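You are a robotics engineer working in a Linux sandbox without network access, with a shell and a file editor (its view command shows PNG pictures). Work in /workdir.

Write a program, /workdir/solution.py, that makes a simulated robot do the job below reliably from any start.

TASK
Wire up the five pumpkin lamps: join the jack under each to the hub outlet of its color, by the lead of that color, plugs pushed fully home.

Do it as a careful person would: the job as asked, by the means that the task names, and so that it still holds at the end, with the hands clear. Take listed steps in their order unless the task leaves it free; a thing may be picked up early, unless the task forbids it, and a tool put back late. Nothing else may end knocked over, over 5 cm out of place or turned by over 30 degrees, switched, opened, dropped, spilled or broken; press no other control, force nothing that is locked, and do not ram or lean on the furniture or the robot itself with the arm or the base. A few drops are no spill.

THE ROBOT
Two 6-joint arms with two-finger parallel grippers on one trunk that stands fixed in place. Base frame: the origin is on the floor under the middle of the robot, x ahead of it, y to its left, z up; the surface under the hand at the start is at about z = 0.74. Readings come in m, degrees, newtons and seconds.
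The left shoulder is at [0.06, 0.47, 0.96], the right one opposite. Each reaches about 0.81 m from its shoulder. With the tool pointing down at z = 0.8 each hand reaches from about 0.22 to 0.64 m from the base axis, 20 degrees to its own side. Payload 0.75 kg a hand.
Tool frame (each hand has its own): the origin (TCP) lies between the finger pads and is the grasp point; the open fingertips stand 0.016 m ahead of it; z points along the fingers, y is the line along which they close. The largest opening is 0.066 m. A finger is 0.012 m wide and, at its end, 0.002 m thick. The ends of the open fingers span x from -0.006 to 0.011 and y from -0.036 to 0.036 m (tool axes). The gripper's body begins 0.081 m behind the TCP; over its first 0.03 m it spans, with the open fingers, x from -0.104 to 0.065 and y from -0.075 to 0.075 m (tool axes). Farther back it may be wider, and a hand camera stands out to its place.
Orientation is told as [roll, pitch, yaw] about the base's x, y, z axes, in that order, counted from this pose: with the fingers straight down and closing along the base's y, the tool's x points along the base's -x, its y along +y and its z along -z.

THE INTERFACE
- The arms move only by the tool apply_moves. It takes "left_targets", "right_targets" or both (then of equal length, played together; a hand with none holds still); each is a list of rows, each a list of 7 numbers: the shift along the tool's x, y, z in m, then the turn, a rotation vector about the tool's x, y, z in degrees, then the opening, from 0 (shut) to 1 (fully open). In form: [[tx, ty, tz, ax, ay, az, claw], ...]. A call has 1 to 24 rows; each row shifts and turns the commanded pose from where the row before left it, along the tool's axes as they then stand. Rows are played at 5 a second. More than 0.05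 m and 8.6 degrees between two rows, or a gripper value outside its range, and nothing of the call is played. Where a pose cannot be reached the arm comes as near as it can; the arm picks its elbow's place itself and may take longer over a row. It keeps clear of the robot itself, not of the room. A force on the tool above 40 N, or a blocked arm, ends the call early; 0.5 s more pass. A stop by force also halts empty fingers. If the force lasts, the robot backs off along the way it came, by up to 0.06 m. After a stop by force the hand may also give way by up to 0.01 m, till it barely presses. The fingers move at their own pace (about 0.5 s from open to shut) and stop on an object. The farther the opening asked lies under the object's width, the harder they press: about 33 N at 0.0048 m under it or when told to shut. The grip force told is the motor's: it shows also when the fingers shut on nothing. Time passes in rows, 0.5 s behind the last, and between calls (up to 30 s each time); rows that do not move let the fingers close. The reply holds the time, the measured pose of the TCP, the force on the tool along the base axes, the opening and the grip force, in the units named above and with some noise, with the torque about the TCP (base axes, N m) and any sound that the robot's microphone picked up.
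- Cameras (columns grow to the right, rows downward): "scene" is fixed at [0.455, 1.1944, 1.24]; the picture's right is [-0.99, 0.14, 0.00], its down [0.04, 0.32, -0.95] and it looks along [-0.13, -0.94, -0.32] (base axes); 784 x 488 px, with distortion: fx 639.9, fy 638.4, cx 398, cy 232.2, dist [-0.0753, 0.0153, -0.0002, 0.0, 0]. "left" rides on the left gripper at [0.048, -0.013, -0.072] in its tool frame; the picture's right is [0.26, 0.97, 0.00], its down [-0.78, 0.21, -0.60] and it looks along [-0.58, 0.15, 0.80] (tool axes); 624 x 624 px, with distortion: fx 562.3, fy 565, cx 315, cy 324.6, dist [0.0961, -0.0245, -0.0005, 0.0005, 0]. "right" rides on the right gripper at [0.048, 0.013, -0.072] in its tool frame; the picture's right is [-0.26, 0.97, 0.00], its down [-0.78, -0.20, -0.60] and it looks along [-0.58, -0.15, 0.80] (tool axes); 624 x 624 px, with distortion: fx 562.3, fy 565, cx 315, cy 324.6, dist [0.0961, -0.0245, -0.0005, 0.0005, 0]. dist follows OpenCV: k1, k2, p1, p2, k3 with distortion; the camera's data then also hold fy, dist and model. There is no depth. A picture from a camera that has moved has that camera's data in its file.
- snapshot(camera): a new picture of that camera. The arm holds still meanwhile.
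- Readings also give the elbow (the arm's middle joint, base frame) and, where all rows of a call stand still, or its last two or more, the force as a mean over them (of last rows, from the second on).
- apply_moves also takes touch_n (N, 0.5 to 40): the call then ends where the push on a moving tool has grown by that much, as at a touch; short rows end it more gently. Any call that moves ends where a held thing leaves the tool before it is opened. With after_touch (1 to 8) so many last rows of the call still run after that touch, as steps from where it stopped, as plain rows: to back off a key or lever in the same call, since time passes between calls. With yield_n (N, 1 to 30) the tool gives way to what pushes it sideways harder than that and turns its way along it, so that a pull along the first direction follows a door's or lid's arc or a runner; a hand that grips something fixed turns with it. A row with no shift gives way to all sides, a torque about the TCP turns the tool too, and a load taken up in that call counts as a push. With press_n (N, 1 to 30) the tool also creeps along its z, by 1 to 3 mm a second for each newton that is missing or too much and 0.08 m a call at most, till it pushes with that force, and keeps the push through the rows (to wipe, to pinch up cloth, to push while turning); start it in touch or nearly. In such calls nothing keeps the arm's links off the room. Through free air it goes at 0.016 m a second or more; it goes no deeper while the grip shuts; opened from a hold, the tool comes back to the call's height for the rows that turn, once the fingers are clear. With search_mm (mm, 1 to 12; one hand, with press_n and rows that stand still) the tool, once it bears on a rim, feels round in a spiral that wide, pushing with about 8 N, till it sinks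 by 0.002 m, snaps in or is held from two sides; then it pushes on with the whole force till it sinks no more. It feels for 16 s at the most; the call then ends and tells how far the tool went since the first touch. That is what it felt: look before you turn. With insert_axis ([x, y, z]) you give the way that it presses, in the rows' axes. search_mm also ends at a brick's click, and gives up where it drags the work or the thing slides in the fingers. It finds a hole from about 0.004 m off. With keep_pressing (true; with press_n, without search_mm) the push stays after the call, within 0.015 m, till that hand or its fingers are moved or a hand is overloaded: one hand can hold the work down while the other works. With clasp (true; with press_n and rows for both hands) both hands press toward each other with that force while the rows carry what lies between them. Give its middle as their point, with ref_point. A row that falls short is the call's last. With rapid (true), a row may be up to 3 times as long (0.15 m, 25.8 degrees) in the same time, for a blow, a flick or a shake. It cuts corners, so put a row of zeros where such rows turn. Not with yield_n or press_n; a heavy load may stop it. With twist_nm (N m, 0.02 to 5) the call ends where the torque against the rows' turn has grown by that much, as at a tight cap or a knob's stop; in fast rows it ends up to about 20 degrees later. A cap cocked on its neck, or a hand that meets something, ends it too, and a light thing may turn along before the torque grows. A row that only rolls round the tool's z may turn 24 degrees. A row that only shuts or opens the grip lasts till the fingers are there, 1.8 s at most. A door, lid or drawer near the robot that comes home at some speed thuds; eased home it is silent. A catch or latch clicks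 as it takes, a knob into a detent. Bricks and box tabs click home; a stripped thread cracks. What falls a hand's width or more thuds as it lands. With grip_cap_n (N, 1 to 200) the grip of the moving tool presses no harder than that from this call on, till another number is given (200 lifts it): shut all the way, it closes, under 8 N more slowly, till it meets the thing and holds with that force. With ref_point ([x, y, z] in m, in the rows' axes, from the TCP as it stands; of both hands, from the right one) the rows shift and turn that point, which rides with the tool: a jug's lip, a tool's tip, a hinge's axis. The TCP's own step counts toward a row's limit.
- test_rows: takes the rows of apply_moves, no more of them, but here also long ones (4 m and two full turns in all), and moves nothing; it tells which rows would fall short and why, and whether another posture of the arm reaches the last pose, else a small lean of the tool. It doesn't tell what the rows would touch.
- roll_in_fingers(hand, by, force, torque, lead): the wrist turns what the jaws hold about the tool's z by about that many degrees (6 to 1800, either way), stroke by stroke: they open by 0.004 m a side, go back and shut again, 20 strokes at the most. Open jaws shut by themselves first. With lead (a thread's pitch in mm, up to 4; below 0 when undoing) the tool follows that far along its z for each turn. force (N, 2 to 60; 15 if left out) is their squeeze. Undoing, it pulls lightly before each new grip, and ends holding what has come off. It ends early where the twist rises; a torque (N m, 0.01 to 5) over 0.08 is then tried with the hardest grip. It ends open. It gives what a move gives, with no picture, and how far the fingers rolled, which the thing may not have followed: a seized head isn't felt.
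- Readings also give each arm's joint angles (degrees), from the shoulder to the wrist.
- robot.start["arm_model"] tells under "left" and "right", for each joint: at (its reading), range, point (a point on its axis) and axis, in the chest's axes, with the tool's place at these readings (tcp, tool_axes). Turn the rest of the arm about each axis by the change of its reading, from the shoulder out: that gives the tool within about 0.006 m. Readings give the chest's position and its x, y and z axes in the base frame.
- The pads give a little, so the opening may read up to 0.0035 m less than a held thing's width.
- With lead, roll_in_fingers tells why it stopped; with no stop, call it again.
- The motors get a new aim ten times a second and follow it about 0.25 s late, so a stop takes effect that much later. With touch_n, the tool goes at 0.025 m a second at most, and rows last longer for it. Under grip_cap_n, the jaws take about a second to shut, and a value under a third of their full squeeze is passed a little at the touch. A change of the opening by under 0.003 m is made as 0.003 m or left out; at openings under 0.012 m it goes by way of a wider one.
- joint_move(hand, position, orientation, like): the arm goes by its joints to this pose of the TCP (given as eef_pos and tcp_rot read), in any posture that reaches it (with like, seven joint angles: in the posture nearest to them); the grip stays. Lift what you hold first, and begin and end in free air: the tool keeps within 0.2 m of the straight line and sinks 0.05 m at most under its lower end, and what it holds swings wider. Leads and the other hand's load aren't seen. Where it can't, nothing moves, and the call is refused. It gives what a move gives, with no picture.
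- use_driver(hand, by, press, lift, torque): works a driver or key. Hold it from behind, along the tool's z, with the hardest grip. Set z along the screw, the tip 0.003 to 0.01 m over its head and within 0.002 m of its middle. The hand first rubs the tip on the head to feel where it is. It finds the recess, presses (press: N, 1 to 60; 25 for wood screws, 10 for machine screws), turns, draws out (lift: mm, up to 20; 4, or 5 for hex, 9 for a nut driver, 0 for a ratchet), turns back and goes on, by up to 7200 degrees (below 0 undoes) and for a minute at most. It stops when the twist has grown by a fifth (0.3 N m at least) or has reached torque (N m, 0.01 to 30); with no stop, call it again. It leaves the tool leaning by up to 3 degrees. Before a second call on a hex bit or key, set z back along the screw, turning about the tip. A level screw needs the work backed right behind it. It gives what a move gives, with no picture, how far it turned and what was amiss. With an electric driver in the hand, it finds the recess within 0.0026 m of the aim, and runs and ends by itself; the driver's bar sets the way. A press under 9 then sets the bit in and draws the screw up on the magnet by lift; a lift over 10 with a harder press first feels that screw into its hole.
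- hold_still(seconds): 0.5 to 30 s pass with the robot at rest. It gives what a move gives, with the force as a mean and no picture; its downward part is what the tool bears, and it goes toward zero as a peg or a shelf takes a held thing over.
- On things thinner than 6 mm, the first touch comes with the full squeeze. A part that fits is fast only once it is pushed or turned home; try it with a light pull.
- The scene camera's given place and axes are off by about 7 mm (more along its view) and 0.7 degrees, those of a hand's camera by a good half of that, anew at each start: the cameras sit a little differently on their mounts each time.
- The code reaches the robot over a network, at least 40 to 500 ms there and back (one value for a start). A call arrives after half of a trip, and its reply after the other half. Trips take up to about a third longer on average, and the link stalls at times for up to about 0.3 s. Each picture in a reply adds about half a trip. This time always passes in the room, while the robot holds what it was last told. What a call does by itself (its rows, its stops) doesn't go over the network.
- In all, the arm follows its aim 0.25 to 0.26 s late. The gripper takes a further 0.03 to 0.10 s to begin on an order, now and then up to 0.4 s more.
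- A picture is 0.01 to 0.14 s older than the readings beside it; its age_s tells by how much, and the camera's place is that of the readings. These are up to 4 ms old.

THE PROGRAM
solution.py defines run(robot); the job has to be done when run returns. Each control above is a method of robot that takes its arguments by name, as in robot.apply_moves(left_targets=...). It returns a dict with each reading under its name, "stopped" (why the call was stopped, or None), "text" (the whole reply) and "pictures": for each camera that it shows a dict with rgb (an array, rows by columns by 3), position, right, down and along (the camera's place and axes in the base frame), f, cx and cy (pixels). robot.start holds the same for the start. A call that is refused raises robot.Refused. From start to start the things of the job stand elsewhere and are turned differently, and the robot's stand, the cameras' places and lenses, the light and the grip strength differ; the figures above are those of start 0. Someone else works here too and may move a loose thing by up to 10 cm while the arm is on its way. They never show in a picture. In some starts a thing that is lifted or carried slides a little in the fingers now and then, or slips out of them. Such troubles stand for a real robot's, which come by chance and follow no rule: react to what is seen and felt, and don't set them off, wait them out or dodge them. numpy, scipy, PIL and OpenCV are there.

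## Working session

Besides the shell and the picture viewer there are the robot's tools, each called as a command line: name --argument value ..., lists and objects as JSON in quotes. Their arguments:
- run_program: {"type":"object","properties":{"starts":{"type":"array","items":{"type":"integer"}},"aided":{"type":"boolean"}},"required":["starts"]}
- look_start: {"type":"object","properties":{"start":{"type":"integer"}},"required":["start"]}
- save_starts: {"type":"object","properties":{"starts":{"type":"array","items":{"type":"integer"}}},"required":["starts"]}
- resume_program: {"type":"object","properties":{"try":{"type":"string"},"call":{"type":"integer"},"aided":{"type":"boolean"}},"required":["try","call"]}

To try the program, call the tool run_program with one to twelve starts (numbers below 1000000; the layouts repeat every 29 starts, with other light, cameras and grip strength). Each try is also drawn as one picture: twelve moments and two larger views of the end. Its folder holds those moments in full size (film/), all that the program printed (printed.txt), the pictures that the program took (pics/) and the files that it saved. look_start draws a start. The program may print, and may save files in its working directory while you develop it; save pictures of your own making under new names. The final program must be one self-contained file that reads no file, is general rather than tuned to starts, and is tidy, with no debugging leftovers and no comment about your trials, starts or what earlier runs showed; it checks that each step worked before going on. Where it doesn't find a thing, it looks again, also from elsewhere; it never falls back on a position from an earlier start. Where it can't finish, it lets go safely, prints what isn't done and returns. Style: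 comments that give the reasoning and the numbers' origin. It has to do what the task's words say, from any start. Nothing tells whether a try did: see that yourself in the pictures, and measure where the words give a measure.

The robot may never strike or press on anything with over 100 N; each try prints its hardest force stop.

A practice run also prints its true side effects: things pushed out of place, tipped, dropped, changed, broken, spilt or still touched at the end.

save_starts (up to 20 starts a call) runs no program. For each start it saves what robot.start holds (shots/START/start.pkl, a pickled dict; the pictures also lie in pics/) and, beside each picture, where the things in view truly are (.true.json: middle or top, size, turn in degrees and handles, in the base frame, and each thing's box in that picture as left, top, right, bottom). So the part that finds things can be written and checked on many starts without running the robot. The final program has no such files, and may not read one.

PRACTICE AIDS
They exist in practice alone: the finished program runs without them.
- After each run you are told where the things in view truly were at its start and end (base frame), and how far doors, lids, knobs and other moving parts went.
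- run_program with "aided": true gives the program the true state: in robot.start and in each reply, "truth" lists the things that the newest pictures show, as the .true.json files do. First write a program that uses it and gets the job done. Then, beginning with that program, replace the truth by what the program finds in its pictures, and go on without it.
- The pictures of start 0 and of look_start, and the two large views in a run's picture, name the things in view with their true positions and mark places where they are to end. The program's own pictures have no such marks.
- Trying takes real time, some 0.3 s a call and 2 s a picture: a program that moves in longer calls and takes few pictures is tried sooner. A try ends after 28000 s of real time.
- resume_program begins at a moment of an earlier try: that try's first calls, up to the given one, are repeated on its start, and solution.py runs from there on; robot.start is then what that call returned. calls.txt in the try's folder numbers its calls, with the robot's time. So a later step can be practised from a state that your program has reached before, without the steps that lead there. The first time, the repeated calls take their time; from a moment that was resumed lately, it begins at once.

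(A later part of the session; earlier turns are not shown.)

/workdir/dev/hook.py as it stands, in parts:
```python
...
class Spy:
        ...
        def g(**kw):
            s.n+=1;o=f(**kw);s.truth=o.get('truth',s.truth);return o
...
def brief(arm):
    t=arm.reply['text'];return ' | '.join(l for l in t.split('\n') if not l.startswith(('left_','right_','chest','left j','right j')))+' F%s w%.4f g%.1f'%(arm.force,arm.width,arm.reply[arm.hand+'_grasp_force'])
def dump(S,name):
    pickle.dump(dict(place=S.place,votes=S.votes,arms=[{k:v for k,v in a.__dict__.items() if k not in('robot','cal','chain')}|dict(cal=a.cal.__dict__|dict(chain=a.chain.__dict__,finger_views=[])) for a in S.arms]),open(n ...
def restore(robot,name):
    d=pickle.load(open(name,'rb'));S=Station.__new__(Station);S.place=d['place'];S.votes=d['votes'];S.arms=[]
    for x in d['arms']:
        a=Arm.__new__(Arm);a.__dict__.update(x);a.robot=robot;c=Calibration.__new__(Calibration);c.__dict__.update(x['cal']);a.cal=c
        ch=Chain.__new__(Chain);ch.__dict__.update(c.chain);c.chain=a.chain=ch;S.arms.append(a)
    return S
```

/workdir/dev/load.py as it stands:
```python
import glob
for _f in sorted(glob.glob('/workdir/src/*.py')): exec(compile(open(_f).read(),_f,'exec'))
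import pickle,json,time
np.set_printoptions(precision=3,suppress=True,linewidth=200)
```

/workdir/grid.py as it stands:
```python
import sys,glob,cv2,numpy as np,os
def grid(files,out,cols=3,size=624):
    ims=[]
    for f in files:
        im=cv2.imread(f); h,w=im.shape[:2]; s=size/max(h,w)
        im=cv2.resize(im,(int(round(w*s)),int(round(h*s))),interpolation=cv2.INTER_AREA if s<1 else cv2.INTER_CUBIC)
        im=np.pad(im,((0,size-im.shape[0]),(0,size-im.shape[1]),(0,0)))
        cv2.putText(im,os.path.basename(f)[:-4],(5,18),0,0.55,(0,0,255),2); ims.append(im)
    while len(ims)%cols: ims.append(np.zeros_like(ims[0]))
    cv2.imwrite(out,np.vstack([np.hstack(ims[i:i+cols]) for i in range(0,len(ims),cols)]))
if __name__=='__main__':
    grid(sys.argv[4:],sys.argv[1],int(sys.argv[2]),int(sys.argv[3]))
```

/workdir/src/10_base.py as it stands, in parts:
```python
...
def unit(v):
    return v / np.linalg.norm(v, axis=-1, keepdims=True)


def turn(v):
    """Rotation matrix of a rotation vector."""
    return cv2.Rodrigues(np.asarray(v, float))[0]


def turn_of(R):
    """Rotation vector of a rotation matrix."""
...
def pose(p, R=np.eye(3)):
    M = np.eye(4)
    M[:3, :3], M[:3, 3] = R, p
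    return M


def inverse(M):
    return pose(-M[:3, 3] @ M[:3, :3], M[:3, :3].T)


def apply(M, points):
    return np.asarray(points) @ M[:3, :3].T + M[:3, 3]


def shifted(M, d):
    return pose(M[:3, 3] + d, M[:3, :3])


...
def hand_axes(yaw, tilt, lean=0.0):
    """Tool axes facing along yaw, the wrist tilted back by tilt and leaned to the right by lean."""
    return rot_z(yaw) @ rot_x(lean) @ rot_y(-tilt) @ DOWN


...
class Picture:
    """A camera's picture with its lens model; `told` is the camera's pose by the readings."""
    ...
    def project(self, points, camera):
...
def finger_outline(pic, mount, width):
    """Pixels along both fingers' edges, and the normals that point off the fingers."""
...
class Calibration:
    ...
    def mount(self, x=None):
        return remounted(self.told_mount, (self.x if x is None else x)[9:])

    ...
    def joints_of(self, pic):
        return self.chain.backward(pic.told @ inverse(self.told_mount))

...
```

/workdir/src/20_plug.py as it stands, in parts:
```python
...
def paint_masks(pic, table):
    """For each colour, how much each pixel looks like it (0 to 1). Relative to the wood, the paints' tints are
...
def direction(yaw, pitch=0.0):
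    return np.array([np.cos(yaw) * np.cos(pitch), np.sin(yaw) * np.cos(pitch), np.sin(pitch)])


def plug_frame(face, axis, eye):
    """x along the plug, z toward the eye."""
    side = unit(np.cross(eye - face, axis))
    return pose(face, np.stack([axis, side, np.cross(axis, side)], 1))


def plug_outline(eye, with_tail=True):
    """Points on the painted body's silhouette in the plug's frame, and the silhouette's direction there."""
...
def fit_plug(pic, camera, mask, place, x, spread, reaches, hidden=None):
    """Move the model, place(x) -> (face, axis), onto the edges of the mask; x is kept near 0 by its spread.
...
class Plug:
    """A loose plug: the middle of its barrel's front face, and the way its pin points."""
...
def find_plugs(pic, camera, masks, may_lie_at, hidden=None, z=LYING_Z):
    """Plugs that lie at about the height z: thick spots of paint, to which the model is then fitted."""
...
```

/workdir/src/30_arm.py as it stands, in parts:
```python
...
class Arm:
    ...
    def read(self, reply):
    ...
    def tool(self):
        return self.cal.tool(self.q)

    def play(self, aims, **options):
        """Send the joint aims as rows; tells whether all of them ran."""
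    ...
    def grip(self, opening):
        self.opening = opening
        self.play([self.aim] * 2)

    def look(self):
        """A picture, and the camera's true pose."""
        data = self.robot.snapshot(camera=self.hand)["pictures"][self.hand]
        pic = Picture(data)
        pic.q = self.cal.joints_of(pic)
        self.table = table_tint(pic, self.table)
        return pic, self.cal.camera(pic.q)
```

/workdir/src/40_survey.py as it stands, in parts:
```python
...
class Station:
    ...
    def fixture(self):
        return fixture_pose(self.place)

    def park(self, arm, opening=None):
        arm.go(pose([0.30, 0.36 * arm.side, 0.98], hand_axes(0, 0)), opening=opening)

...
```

```bash
cd /workdir; cat > solution.py <<'E'
exec(open('/workdir/dev/hook.py').read())
def hold_point(t,clear=0.001):
    up=np.array([-np.sin(t),0,-np.cos(t)]);fw=np.array([-np.cos(t),0,np.sin(t)])
    return np.array([0.0083,0,0.016])+up*(0.006-clear)+fw*0.0018
def run(robot):
    robot=Spy(robot);S=restore(robot,'/workdir/dev/S1.pkl');a=S.arms[0];r=S.arms[1]
    t=rad(35);H=hold_point(t)
    p=Plug('purple',np.array([0.345,-0.111,0.746])+direction(rad(-82))*0.013,direction(rad(-82)))
    def G(p):
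        R=hand_axes(p.yaw,t);return pose(p.face-p.axis*0.015-R@H,R)
    for h in (0.06,0.025):
        a.go(shifted(G(p),[0,0,h]),opening=0.032);a.grip(0.032)
        print('err',(apply(a.tool,H)-apply(G(p),H))*1e3,brief(a))
        pic,cam=a.look()
        ps=find_plugs(pic,cam,{'purple':paint_masks(pic,a.table)['purple']},lambda s:True)
        for x in ps:print(x.middle,np.degrees(x.yaw),x.score)
        p=min(ps,key=lambda x:np.linalg.norm(x.middle-p.middle))
    for h in (0.012,0.005,0.002,0,0):
        a.go(shifted(G(p),[0,0,h]),step=0.005)
        print('err',h,(apply(a.tool,H)-apply(G(p),H))*1e3,brief(a),np.degrees(a.lead))
    a.look()
    a.grip(0);print('err',(apply(a.tool,H)-apply(G(p),H))*1e3,brief(a))
    a.look()
    a.go(shifted(G(p),[0,0,0.06]),step=0.02);print('err',(apply(a.tool,H)-apply(G(p),H))*1e3,brief(a))
    a.look()
    robot.snapshot(camera='scene')
    print(a.reply['text'])
    print('calls',robot.n);dump(S,'/workdir/dev/S2.pkl')
E
```

```text
(no output)
```

resume_program --try "007_start1" --call 70

```text
start 1: the program ran to its end; ended at 100 s after 17 calls; force stops 0; side effects: lp plug purple a is still touched; picture: runs/008_start1/film.png
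truly, at the start (base frame, m): orange lead middle [0.301, -0.183, 0.742]; orange lead plug middle [0.275, -0.325, 0.746], turned 176.0 degrees; orange lead plug middle [0.317, -0.327, 0.746], turned 174.0 degrees; green lead middle [0.506, 0.347, 0.742]; green lead plug middle [0.442, 0.217, 0.746], turned -5.0 degrees; green lead plug middle [0.482, 0.204, 0.746], turned 156.0 degrees; white lead middle [0.461, -0.303, 0.742]; white lead plug middle [0.466, -0.159, 0.746], turned 11.0 degrees; white lead plug middle [0.507, -0.166, 0.746], turned 164.0 degrees; purple lead middle [0.338, 0.033, 0.742]; purple lead plug middle [0.345, -0.111, 0.746], turned -172.0 degrees; purple lead plug middle [0.386, -0.103, 0.746], turned -173.0 degrees; yellow lead middle [0.39, 0.261, 0.742]; yellow lead plug middle [0.377, 0.405, 0.746], turned 173.0 degrees; yellow lead plug middle [0.419, 0.403, 0.746], turned 173.0 degrees; battery hub switch middle [0.523, -0.046, 0.802], slid to 0.012 (shut 0.0, open 0.012)
truly, at the end (base frame, m): orange lead middle [0.306, -0.182, 0.742]; orange lead plug middle [0.275, -0.325, 0.746], turned 171.0 degrees; orange lead plug middle [0.317, -0.325, 0.746], turned 165.0 degrees; green lead middle [0.506, 0.347, 0.742]; green lead plug middle [0.442, 0.217, 0.746], turned -5.0 degrees; green lead plug middle [0.482, 0.204, 0.746], turned 156.0 degrees; white lead middle [0.461, -0.303, 0.742]; white lead plug middle [0.466, -0.159, 0.746], turned 11.0 degrees; white lead plug middle [0.507, -0.166, 0.746], turned 164.0 degrees; purple lead middle [0.339, 0.034, 0.753]; purple lead plug middle [0.343, -0.106, 0.793], turned -159.0 degrees; purple lead plug middle [0.387, -0.103, 0.746], turned 15.0 degrees; yellow lead middle [0.39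, 0.261, 0.742]; yellow lead plug middle [0.377, 0.405, 0.746], turned 173.0 degrees; yellow lead plug middle [0.419, 0.403, 0.746], turned 173.0 degrees; battery hub switch middle [0.523, -0.046, 0.802], slid to 0.012 (shut 0.0, open 0.012)
truly, parts that move: battery hub switch slides from 0 (shut) to 12 (open) mm: 12 at the start, 12 to 12 on the way, 12 at the end
err [ 0.919  4.486 57.501] time: 88.5 F[-2.86  4.94  1.77] w0.0320 g0.1
[ 0.388 -0.106  0.746] -79.5759896918725 1.0
[ 0.347 -0.114  0.746] -79.45558316905588 0.9666666666666667
err [ 1.142 -0.626 26.551] time: 90.6 F[-3.31  6.24  2.06] w0.0320 g0.1
[ 0.347 -0.114  0.746] -79.0941590819655 0.96
[ 0.388 -0.106  0.746] -79.3778911941841 0.96
err 0.012 [-0.835 -0.163  6.478] time: 92.4 F[-1.7  2.   1.5] w0.0320 g0.0 [ 0.299  0.044  0.5   -0.22  -0.009 -0.097]
err 0.005 [-0.24   0.231  2.012] time: 93.4 F[-0.7  2.5  4. ] w0.0320 g0.5 [ 0.028  0.44   0.47   0.22   0.139 -0.3  ]
err 0.002 [ 0.275 -0.316  1.767] time: 94.4 F[-4.7  7.6  5.4] w0.0320 g0.6 [-0.29   0.546 -0.317  0.204  0.22  -0.3  ]
err 0 [ 1.231 -2.149  1.52 ] time: 95.2 F[-3.4  7.7  6.2] w0.0320 g0.6 [-0.27   0.548  0.319  0.094 -0.081 -0.3  ]
err 0 [ 1.071 -1.911  1.703] time: 96.6 F[ 2.6 -5.9  1.2] w0.0320 g0.3 [-0.217 -0.72   0.5   -0.22   0.22   0.098]
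err [ 0.027 -2.046  1.919] time: 98.0 F[ 1.91 -4.77  0.14] w0.0110 g32.6
err [-1.978  2.898 48.504] time: 99.3 F[ 3.4 -6.1 -4. ] w0.0110 g32.8
time: 99.3
left_eef_pos: [0.3373, -0.1039, 0.8032]
left_tcp_rot: [2.2, -32.2, -82.9]
left_contact_force: [3.4, -6.1, -4.0]
left_ft_torque: [-0.06, 0.01, 0.0]
left_width: 0.011
left_grasp_force: 32.8
left_joint angles: [61.4, 49.8, 0.0, 67.3, 16.9, 33.1, -32.7]
left_elbow: [0.1879, 0.2352, 1.1079]
right_eef_pos: [0.302, -0.3561, 0.9832]
right_tcp_rot: [0.4, -0.1, -2.2]
right_contact_force: [0.7, 1.5, 0.1]
right_ft_torque: [-0.03, -0.05, -0.04]
right_width: 0.066
right_grasp_force: 0.1
right_joint angles: [25.0, -15.3, 0.0, 121.2, 0.3, 73.9, 27.1]
right_elbow: [0.0399, -0.479, 1.265]
left joints allow a turn about the tool's z of: [140.0, -200.0]
chest position: [-0.0, -0.0, 0.9603]
chest axes: [[1.0, 0.0, 0.0], [0.0, 1.0, 0.0], [0.0, 0.0, 1.0]]
calls 17
```

```bash
cd /workdir; ls runs/008_start1/pics | tail -20; python3 grid.py viz/g.png 3 624 $(ls runs/008_start1/pics/*.png | tail -6)
```

```text
088_left.json
088_left.png
091_left.json
091_left.png
098_left.json
098_left.png
100_left.json
100_left.png
103_left.json
103_left.png
104_scene.json
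104_scene.png
```

View /workdir/viz/g.png

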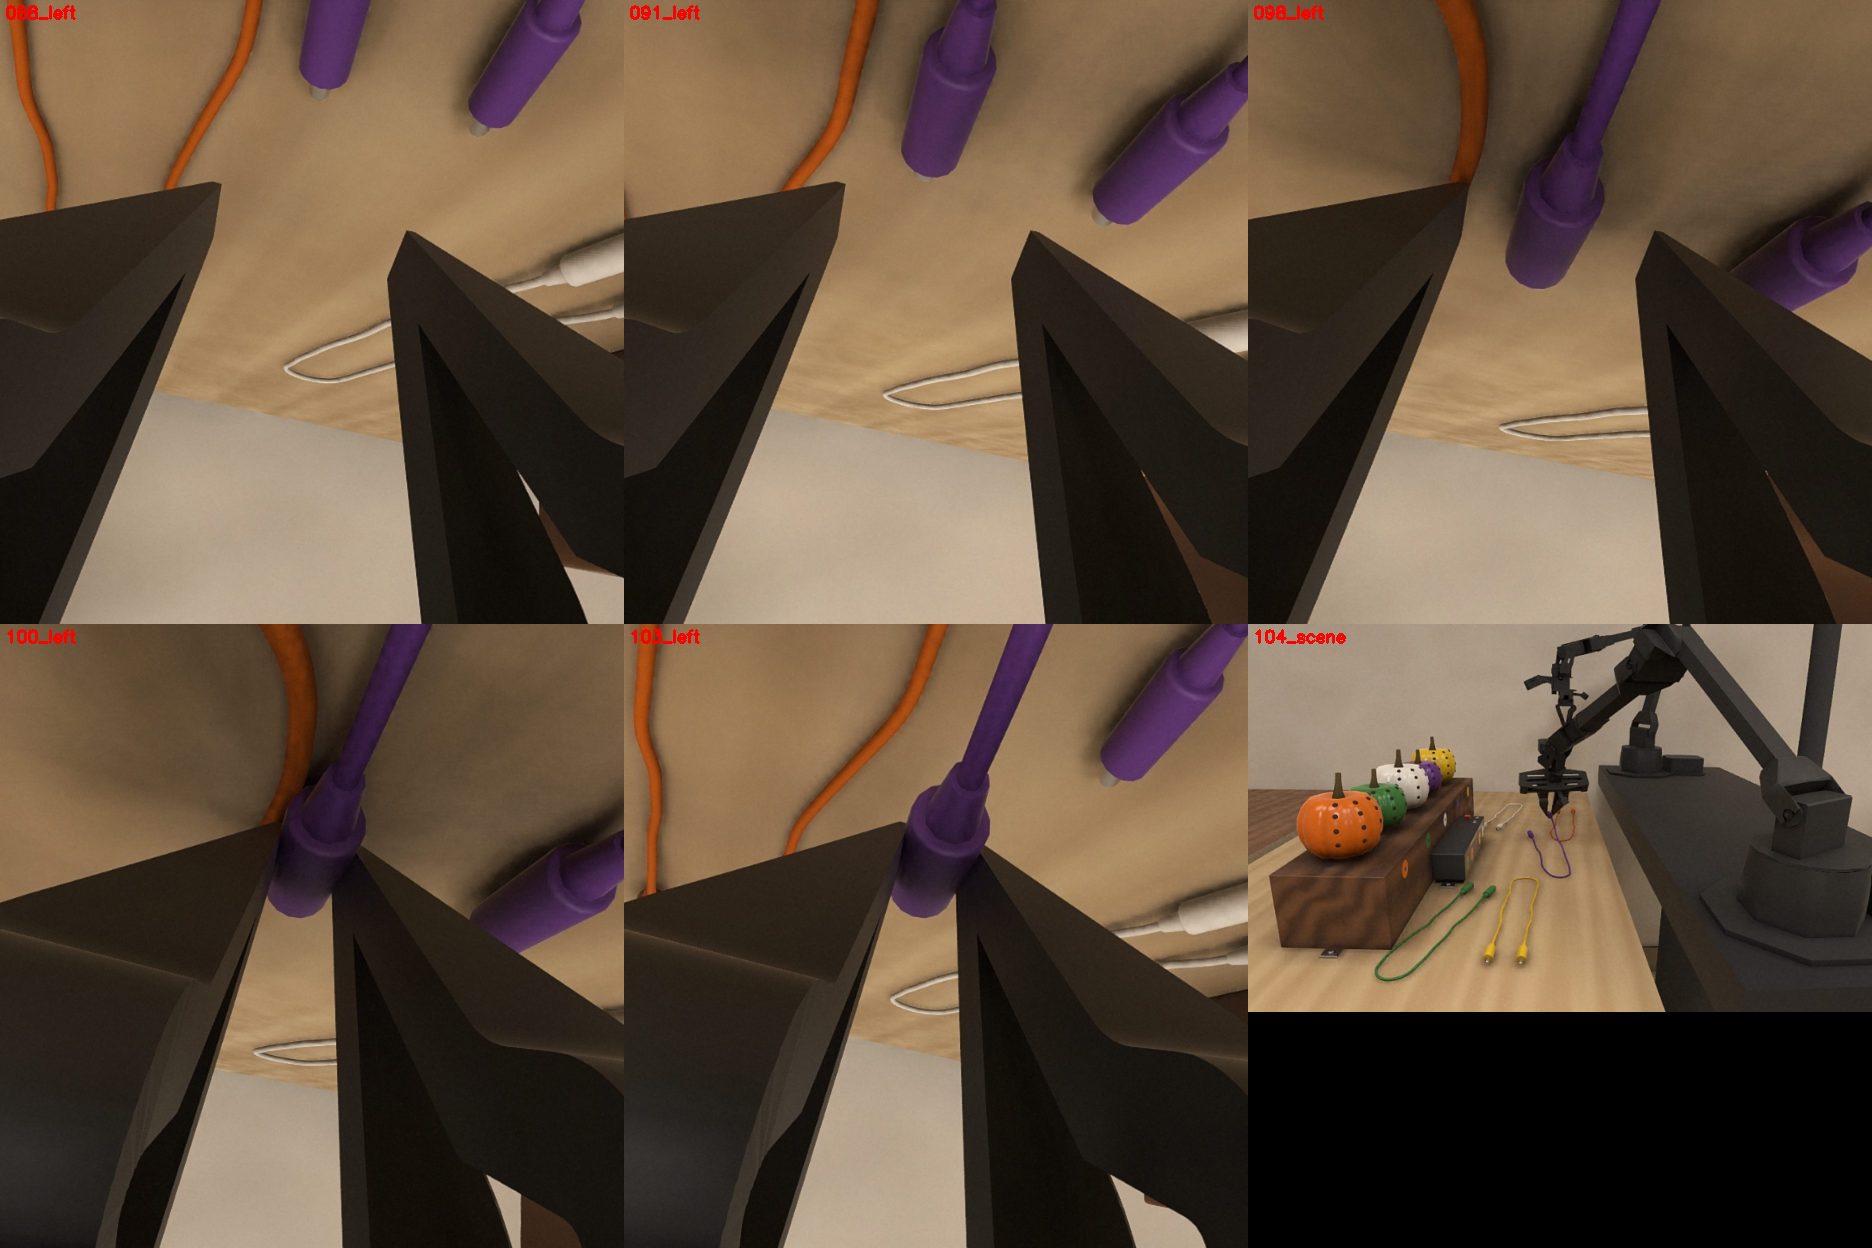

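```bash
cd /workdir; cat runs/008_start1/pics/103_left.json; cat >> dev/hook.py <<'E'
def loadpic(path,arm=None):
    d=json.load(open(path[:-4]+'.json'));d['rgb']=cv2.imread(path)[...,::-1]
    p=Picture(d)
    if arm is not None:p.q=arm.cal.joints_of(p)
    return p
def draw(pic,pts,col=(0,255,0),img=None,k=2):
    if img is None: img=cv2.resize(np.uint8(pic.rgb[...,::-1]),None,fx=k,fy=k,interpolation=cv2.INTER_CUBIC)
    for p in pts.reshape(-1,2):
        if np.abs(p).max()<5000:cv2.circle(img,tuple(np.round((p+.5)*k-.5).astype(int)),1,col,-1)
    return img
def plug_pixels(pic,cam,face,axis):
    fr=plug_frame(face,axis,cam[:3,3]);return pic.project(apply(fr,plug_outline(apply(inverse(fr),cam[:3,3]))[0]),cam)
E
cat > dev/c1.py <<'E'
exec(open('/workdir/dev/hook.py').read())
S=restore(None,'/workdir/dev/S2.pkl');a=S.arms[0]
t=rad(35);up=np.array([-np.sin(t),0,-np.cos(t)]);fw=np.array([-np.cos(t),0,np.sin(t)])
H=np.array([0.0083,0,0.016])+up*0.005+fw*0.0018
ims=[]
for n in ('100','103'):
    pic=loadpic('runs/008_start1/pics/%s_left.png'%n,a);m=paint_masks(pic,a.table)['purple'];cam=a.cal.mount()
    def place(x):
        ax=turn(EY*x[3]+up*x[4])@fw
        return H+fw*x[0]+EY*x[1]+up*x[2]+ax*0.015,ax
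    x,s=fit_plug(pic,cam,m,place,np.zeros(5),np.array([.01,.002,.005,.3,.1]),[20,12,6,3,3])
    print(x[:3]*1e3,np.degrees(x[3:]),s)
    T=a.cal.tool(pic.q);f,ax=place(x);print(apply(T,f-ax*.013),T[:3,:3]@ax)
    im=draw(pic,plug_pixels(pic,cam,f,ax),k=3);draw(pic,finger_outline(pic,cam,0.011)[0],(0,0,255),im,3)
    ims.append(im[300:1000,600:1300])
cv2.imwrite('viz/g.png',np.hstack(ims))
E
python3 dev/c1.py
```

```text
{"position": [0.3127, -0.0274, 0.8384], "right": [0.9296, 0.3537, -0.1036], "down": [0.2213, -0.3108, 0.9244], "along": [0.2947, -0.8822, -0.3672], "f": 562.3, "cx": 315.0, "cy": 324.6, "fy": 565.0, "dist": [0.0961, -0.0245, -0.0005, 0.0005, 0], "model": "radial", "age_s": 0.033}[-2.489 -0.183 -1.026] [0.077 0.437] 0.68
[ 0.347 -0.113  0.746] [ 0.192 -0.981  0.006]
[-2.675 -0.17  -0.904] [0.355 0.59 ] 0.68
[ 0.345 -0.107  0.793] [ 0.19  -0.981 -0.024]
```

View /workdir/viz/g.png

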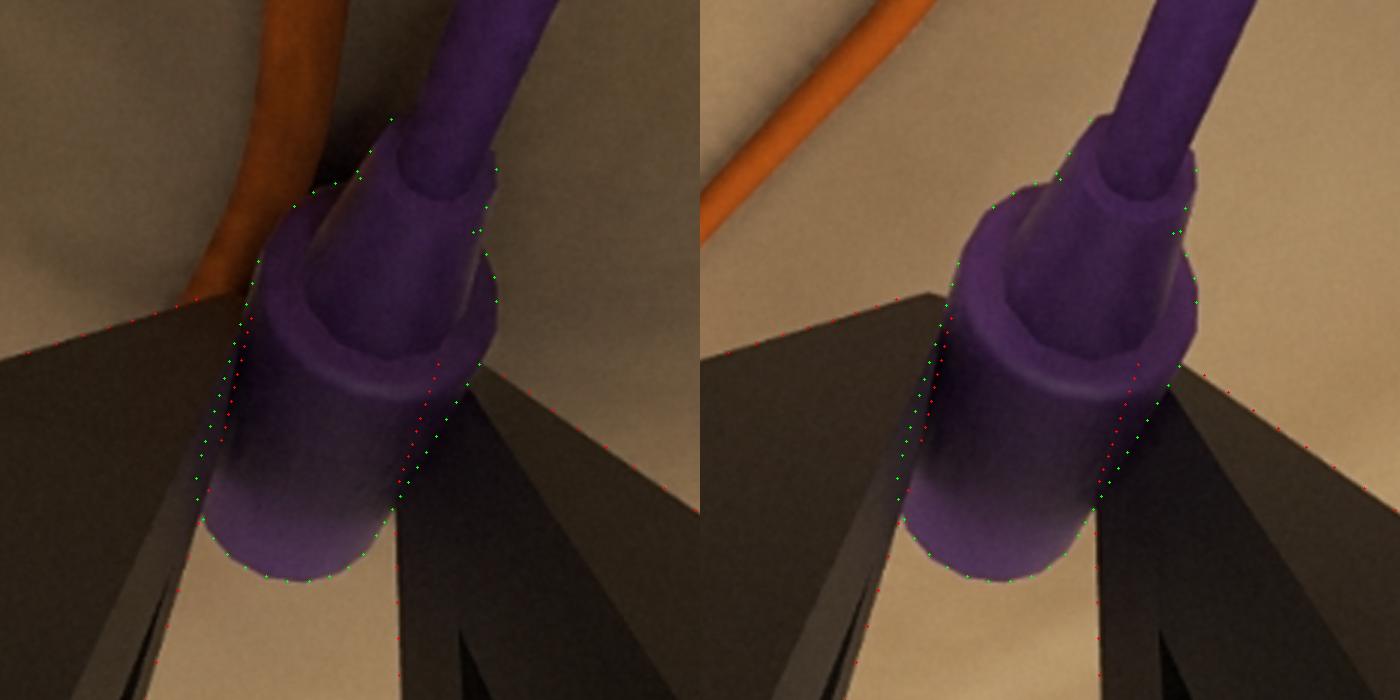

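```bash
cd /workdir; cat >> dev/hook.py <<'E'
def inhand(a,t,colour,pic=None):
    up=np.array([-np.sin(t),0,-np.cos(t)]);fw=np.array([-np.cos(t),0,np.sin(t)])
    H=np.array([0.0083,0,0.016])+up*0.005+fw*0.0018
    if pic is None:pic,_=a.look()
    m=paint_masks(pic,a.table)[colour];cam=a.cal.mount()
    def place(x):
        ax=turn(EY*x[3]+up*x[4])@fw
        return H+fw*x[0]+EY*x[1]+up*x[2]+ax*0.015,ax
    x,s=fit_plug(pic,cam,m,place,np.zeros(5),np.array([.01,.002,.005,.3,.1]),[20,12,6,3,3])
    print('inhand',x[:3]*1e3,np.degrees(x[3:]),s)
    f,ax=place(x);y=unit(EY-ax*ax[1])
    return pose(f,np.stack([ax,y,np.cross(ax,y)],1))
E
cat > solution.py <<'E'
exec(open('/workdir/dev/hook.py').read())
def run(robot):
    robot=Spy(robot);S=restore(robot,'/workdir/dev/S2.pkl');a=S.arms[0];r=S.arms[1]
    t=rad(35);P=inhand(a,t,'purple')
    J=S.fixture@pose(SLOTS[2])
    def at(d,z=0):return J@pose([d-PIN_L,0,z])@inverse(P)
    def rep(s):
        E=inverse(J)@a.tool@P;print(s,'tip',apply(E,[PIN_L,0,0])*1e3,np.degrees(turn_of(E[:3,:3])),brief(a))
    a.go(at(-0.06,0.05),at(-0.03,0.005));rep('near')
    a.go(at(-0.015),step=0.005);rep('15');P=inhand(a,t,'purple')
    a.go(at(-0.008),step=0.003);rep('8')
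    a.go(at(-0.004),step=0.003);rep('4');P=inhand(a,t,'purple')
    dump(S,'/workdir/dev/S3.pkl');print('calls',robot.n)
    for d in (-0.002,0,0.002,0.004,0.006,0.008,0.010,0.012):
        a.go(at(d),step=0.003);rep(d)
    P=inhand(a,t,'purple')
    robot.snapshot(camera='scene')
    print('calls',robot.n);dump(S,'/workdir/dev/S4.pkl')
E
```

```text
(no output)
```

resume_program --try "008_start1" --call 87

```text
start 1: the program ran to its end; ended at 120 s after 17 calls; force stops 0; side effects: lp plug purple a is still touched; picture: runs/009_start1/film.png
truly, at the start (base frame, m): orange lead middle [0.301, -0.183, 0.742]; orange lead plug middle [0.275, -0.325, 0.746], turned 176.0 degrees; orange lead plug middle [0.317, -0.327, 0.746], turned 174.0 degrees; green lead middle [0.506, 0.347, 0.742]; green lead plug middle [0.442, 0.217, 0.746], turned -5.0 degrees; green lead plug middle [0.482, 0.204, 0.746], turned 156.0 degrees; white lead middle [0.461, -0.303, 0.742]; white lead plug middle [0.466, -0.159, 0.746], turned 11.0 degrees; white lead plug middle [0.507, -0.166, 0.746], turned 164.0 degrees; purple lead middle [0.338, 0.033, 0.742]; purple lead plug middle [0.345, -0.111, 0.746], turned -172.0 degrees; purple lead plug middle [0.386, -0.103, 0.746], turned -173.0 degrees; yellow lead middle [0.39, 0.261, 0.742]; yellow lead plug middle [0.377, 0.405, 0.746], turned 173.0 degrees; yellow lead plug middle [0.419, 0.403, 0.746], turned 173.0 degrees; battery hub switch middle [0.523, -0.046, 0.802], slid to 0.012 (shut 0.0, open 0.012)
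truly, at the end (base frame, m): orange lead middle [0.306, -0.182, 0.742]; orange lead plug middle [0.275, -0.325, 0.746], turned 171.0 degrees; orange lead plug middle [0.317, -0.325, 0.746], turned 165.0 degrees; green lead middle [0.506, 0.347, 0.742]; green lead plug middle [0.442, 0.217, 0.746], turned -5.0 degrees; green lead plug middle [0.482, 0.204, 0.746], turned 156.0 degrees; white lead middle [0.461, -0.303, 0.742]; purple lead middle [0.348, 0.054, 0.752]; purple lead plug middle [0.47, 0.042, 0.762], turned -18.0 degrees; purple lead plug middle [0.386, -0.1, 0.746], turned 71.0 degrees; yellow lead middle [0.39, 0.261, 0.742]; yellow lead plug middle [0.377, 0.405, 0.746], turned 173.0 degrees; yellow lead plug middle [0.419, 0.403, 0.746], turned 173.0 degrees; battery hub switch middle [0.523, -0.046, 0.802], slid to 0.012 (shut 0.0, open 0.012)
truly, parts that move: battery hub switch slides from 0 (shut) to 12 (open) mm: 12 at the start, 12 to 12 on the way, 12 at the end
inhand [-2.961 -0.222 -0.732] [0.645 0.561] 0.66
near tip [-28.693  -0.688   8.178] [-0.573  0.213  0.19 ] time: 103.3 F[-3.2  4.7  2. ] w0.0110 g33.0
15 tip [-12.22   -2.348   2.837] [-0.338 -0.239 -0.107] time: 104.9 F[-2.6  3.4  2.3] w0.0110 g32.7
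inhand [-2.42   0.168 -1.442] [-0.075  0.966] 0.52
8 tip [-5.767 -2.015  2.23 ] [-0.156 -0.41  -0.18 ] time: 106.3 F[-3.6  5.8  1.6] w0.0110 g33.0
4 tip [-2.926 -1.64   2.045] [-0.228  0.099  0.317] time: 107.3 F[-3.7  5.5  1.3] w0.0110 g33.0
inhand [-5.632 -0.155  3.811] [-22.537   1.046] 0.38
calls 7
-0.002 tip [-0.249 -1.936  1.217] [ 0.009 -0.5    0.028] time: 109.1 F[-6.7  7.4  1.1] w0.0110 g33.1
0 tip [-1.074  0.332 -1.608] [0.217 0.286 0.146] time: 110.1 F[-3.7  4.1  1.8] w0.0110 g33.0
0.002 tip [ 0.023 -1.098 -2.841] [0.119 0.492 0.195] time: 111.3 F[-9.8  9.   1.3] w0.0110 g32.8
0.004 tip [ 0.071 -4.548 -1.469] [-0.098  0.464 -0.669] time: 113.2 F[-7.5  4.2 -1.9] w0.0110 g33.1
0.006 tip [-0.296 -5.872  0.401] [-0.195  0.188 -0.488] time: 114.6 F[-6.9  2.2 -2.4] w0.0110 g32.5
0.008 tip [ 0.39  -7.007  0.38 ] [-0.02   0.254 -1.169] time: 116.6 F[-13.2   4.9   2.7] w0.0110 g33.2
0.01 tip [ 0.695 -7.933 -1.088] [ 0.284  0.671 -0.862] time: 118.0 F[-21.1   9.5   5.7] w0.0110 g33.3
0.012 tip [ 0.908 -8.473 -1.066] [ 0.274  0.651 -1.264] time: 119.6 F[-14.3  -0.7   3.9] w0.0110 g32.8
inhand [-2.744 -0.082 -1.31 ] [2.05  1.059] 0.74
calls 17
```

```bash
cd /workdir; python3 grid.py viz/g.png 3 624 $(ls runs/009_start1/pics/*.png | tail -5)
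```

```text
(no output)
```

View /workdir/viz/g.png

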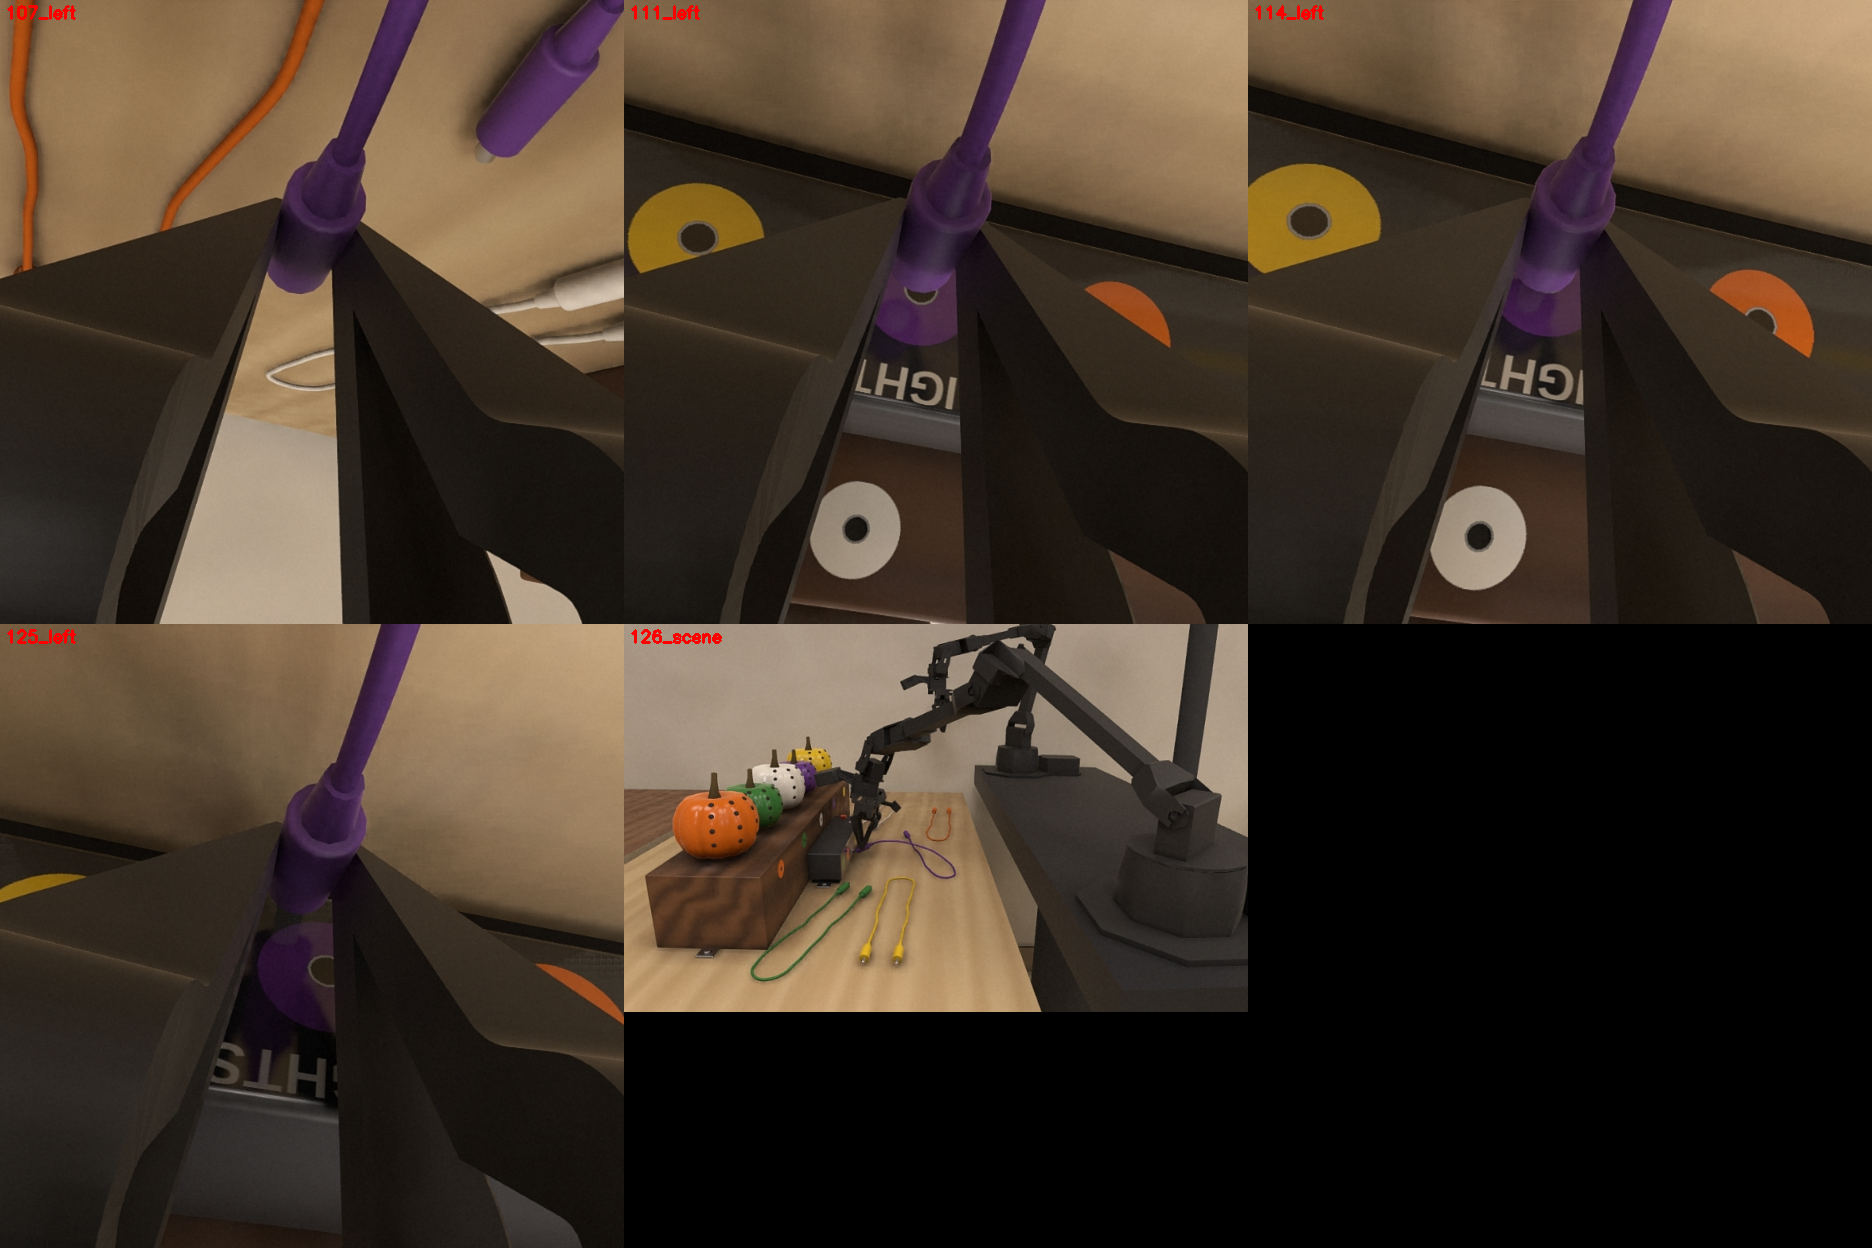

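```bash
cd /workdir; cat > solution.py <<'E'
exec(open('/workdir/dev/hook.py').read())
def run(robot):
    robot=Spy(robot);S=restore(robot,'/workdir/dev/S3.pkl');a=S.arms[0];r=S.arms[1]
    t=rad(35);P=inhand(a,t,'purple',loadpic('/workdir/runs/009_start1/pics/107_left.png'))
    J=S.fixture@pose(SLOTS[2])
    def at(d,z=0):return J@pose([d-PIN_L,0,z])@inverse(P)
    def rep(s):
        E=inverse(J)@a.tool@P;print(s,'tip',apply(E,[PIN_L,0,0])*1e3,np.degrees(turn_of(E[:3,:3])),brief(a))
    for i in range(3):
        a.read(robot.hold_still(seconds=2));rep('still')
    a.play([a.aim]*3,press_n=15,search_mm=4,insert_axis=P[:3,0].tolist());rep('search')
    a.look()
    a.read(robot.hold_still(seconds=2));rep('still')
    robot.snapshot(camera='scene')
    print('calls',robot.n);dump(S,'/workdir/dev/S4.pkl')
E
```

```text
(no output)
```

resume_program --try "009_start1" --call 94

```text
start 1: the program ran to its end; ended at 134 s after 7 calls; force stops 0; side effects: lp plug purple a is still touched; picture: runs/010_start1/film.png
truly, at the start (base frame, m): orange lead middle [0.301, -0.183, 0.742]; orange lead plug middle [0.275, -0.325, 0.746], turned 176.0 degrees; orange lead plug middle [0.317, -0.327, 0.746], turned 174.0 degrees; green lead middle [0.506, 0.347, 0.742]; green lead plug middle [0.442, 0.217, 0.746], turned -5.0 degrees; green lead plug middle [0.482, 0.204, 0.746], turned 156.0 degrees; white lead middle [0.461, -0.303, 0.742]; white lead plug middle [0.466, -0.159, 0.746], turned 11.0 degrees; white lead plug middle [0.507, -0.166, 0.746], turned 164.0 degrees; purple lead middle [0.338, 0.033, 0.742]; purple lead plug middle [0.345, -0.111, 0.746], turned -172.0 degrees; purple lead plug middle [0.386, -0.103, 0.746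], turned -173.0 degrees; yellow lead middle [0.39, 0.261, 0.742]; yellow lead plug middle [0.377, 0.405, 0.746], turned 173.0 degrees; yellow lead plug middle [0.419, 0.403, 0.746], turned 173.0 degrees; battery hub switch middle [0.523, -0.046, 0.802], slid to 0.012 (shut 0.0, open 0.012)
truly, at the end (base frame, m): orange lead middle [0.306, -0.182, 0.742]; orange lead plug middle [0.275, -0.325, 0.746], turned 171.0 degrees; orange lead plug middle [0.317, -0.325, 0.746], turned 165.0 degrees; green lead middle [0.506, 0.347, 0.742]; green lead plug middle [0.442, 0.217, 0.746], turned -5.0 degrees; green lead plug middle [0.482, 0.204, 0.746], turned 156.0 degrees; white lead middle [0.461, -0.303, 0.742]; white lead plug middle [0.466, -0.159, 0.746], turned 11.0 degrees; purple lead middle [0.348, 0.056, 0.755]; purple lead plug middle [0.47, 0.049, 0.768], turned -22.0 degrees; purple lead plug middle [0.386, -0.1, 0.746], turned 100.0 degrees; yellow lead middle [0.39, 0.261, 0.742]; yellow lead plug middle [0.377, 0.405, 0.746], turned 173.0 degrees; yellow lead plug middle [0.419, 0.403, 0.746], turned 173.0 degrees; battery hub switch middle [0.523, -0.046, 0.802], slid to 0.012 (shut 0.0, open 0.012)
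truly, parts that move: battery hub switch slides from 0 (shut) to 12 (open) mm: 12 at the start, 12 to 12 on the way, 12 at the end
inhand [-2.887 -0.219 -0.789] [0.38  0.517] 0.66
still tip [-3.279 -2.357  2.422] [-0.306  0.552 -0.189] time: 110.1 F[-3.84  5.26  1.51] w0.0110 g32.7
still tip [-2.977 -2.565  2.622] [-0.308  0.552 -0.192] time: 112.7 F[-3.25  4.41  1.57] w0.0110 g32.7
still tip [-2.757 -2.497  2.643] [-0.306  0.458 -0.09 ] time: 115.3 F[-2.88  4.01  1.32] w0.0110 g33.1
search tip [ 3.172 -2.503 -2.162] [ 0.64   2.823 -4.213] time: 131.1 | the left tool went since the first touch: [0.0054, 0.0061, -0.0012] | stopped in row 3 (left hand): it sank and bears again, or is held from two sides; the commanded pose is now the measured one F[-11.66  -0.15  -0.68] w0.0110 g32.5
still tip [ 3.173 -2.605 -2.163] [ 0.64   2.823 -4.214] time: 133.8 F[-1.07  1.75  0.5 ] w0.0110 g33.1
calls 7
```

```bash
cd /workdir; python3 grid.py viz/g.png 2 900 $(ls runs/010_start1/pics/*.png | tail -2)
```

```text
(no output)
```

View /workdir/viz/g.png

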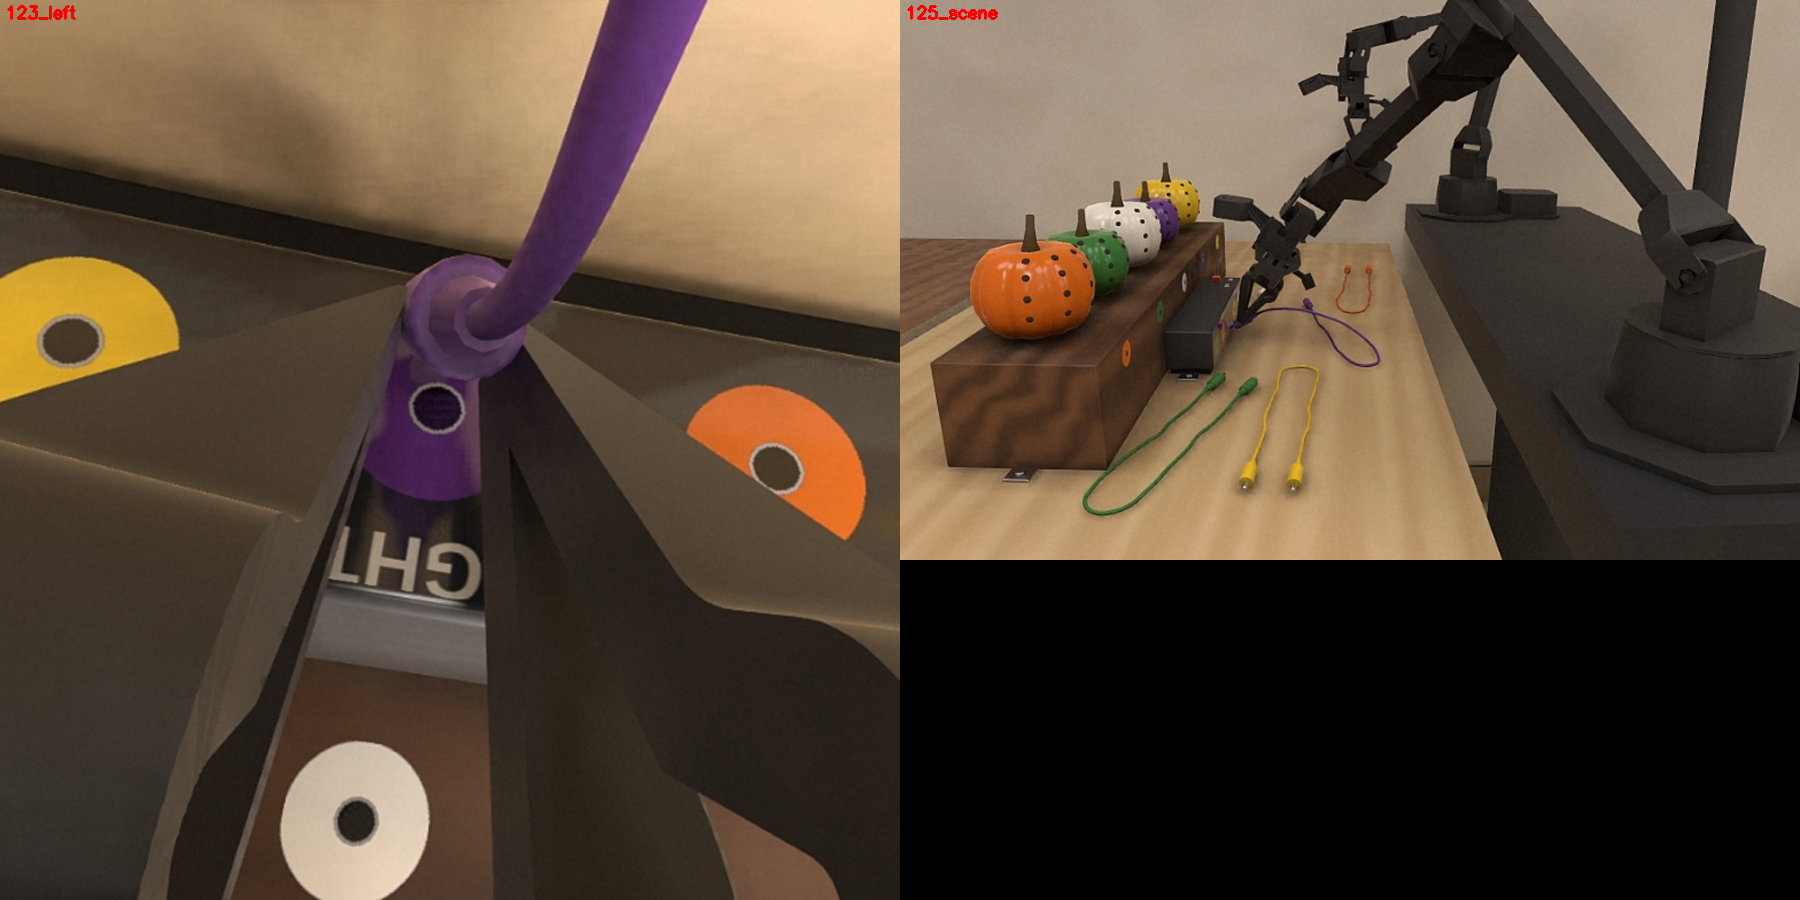

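```bash
cd /workdir; cat > solution.py <<'E'
exec(open('/workdir/dev/hook.py').read())
def run(robot):
    robot=Spy(robot);S=restore(robot,'/workdir/dev/S1.pkl');log=[]
    for a,M in ((S.arms[0],pose([0.46,0.0,0.87],hand_axes(0,rad(35)))),(S.arms[1],pose([0.42,-0.3,0.85],hand_axes(0.3,rad(30))))):
        a.go(M);q0=a.aim.copy();L=[]
        def note(): L.append((a.reply['time'],a.aim.copy(),a.q.copy(),a.force.copy(),np.array(a.reply[a.hand+'_ft_torque'])))
        note()
        for k in range(3):a.play([a.aim]);note()
        sg=np.array([1,1,-1,1,-1,1])
        seq=np.r_[np.arange(1,13),np.arange(11,-13,-1),np.arange(-11,9),8,8,8,-8,-8,-8,-8,8,8,8,8]*0.15
        for d in seq:
            a.play([q0+sg*rad(d)]);note()
        log.append(L);S.park(a)
    pickle.dump(log,open('log.pkl','wb'))
E
```

```text
(no output)
```

resume_program --try "007_start1" --call 70

```text
start 1: the program ran to its end; ended at 207 s after 144 calls; force stops 0; side effects: none; picture: runs/011_start1/film.png
truly, at the start (base frame, m): orange lead middle [0.301, -0.183, 0.742]; orange lead plug middle [0.275, -0.325, 0.746], turned 176.0 degrees; orange lead plug middle [0.317, -0.327, 0.746], turned 174.0 degrees; green lead middle [0.506, 0.347, 0.742]; green lead plug middle [0.442, 0.217, 0.746], turned -5.0 degrees; green lead plug middle [0.482, 0.204, 0.746], turned 156.0 degrees; white lead middle [0.461, -0.303, 0.742]; white lead plug middle [0.466, -0.159, 0.746], turned 11.0 degrees; white lead plug middle [0.507, -0.166, 0.746], turned 164.0 degrees; purple lead middle [0.338, 0.033, 0.742]; purple lead plug middle [0.345, -0.111, 0.746], turned -172.0 degrees; purple lead plug middle [0.386, -0.103, 0.746], turned -173.0 degrees; yellow lead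 middle [0.39, 0.261, 0.742]; yellow lead plug middle [0.377, 0.405, 0.746], turned 173.0 degrees; yellow lead plug middle [0.419, 0.403, 0.746], turned 173.0 degrees; battery hub switch middle [0.523, -0.046, 0.802], slid to 0.012 (shut 0.0, open 0.012)
truly, at the end (base frame, m): orange lead middle [0.301, -0.183, 0.742]; orange lead plug middle [0.275, -0.325, 0.746], turned 176.0 degrees; orange lead plug middle [0.317, -0.327, 0.746], turned 174.0 degrees; green lead middle [0.506, 0.347, 0.742]; green lead plug middle [0.442, 0.217, 0.746], turned -5.0 degrees; green lead plug middle [0.482, 0.204, 0.746], turned 156.0 degrees; white lead middle [0.461, -0.303, 0.742]; white lead plug middle [0.466, -0.159, 0.746], turned 11.0 degrees; purple lead middle [0.338, 0.033, 0.742]; purple lead plug middle [0.345, -0.111, 0.746], turned -172.0 degrees; purple lead plug middle [0.386, -0.103, 0.746], turned -173.0 degrees; yellow lead middle [0.39, 0.261, 0.742]; yellow lead plug middle [0.377, 0.405, 0.746], turned 173.0 degrees; yellow lead plug middle [0.419, 0.403, 0.746], turned 173.0 degrees; battery hub switch middle [0.523, -0.046, 0.802], slid to 0.012 (shut 0.0, open 0.012)
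truly, parts that move: battery hub switch slides from 0 (shut) to 12 (open) mm: 12 at the start, 12 to 12 on the way, 12 at the end
```

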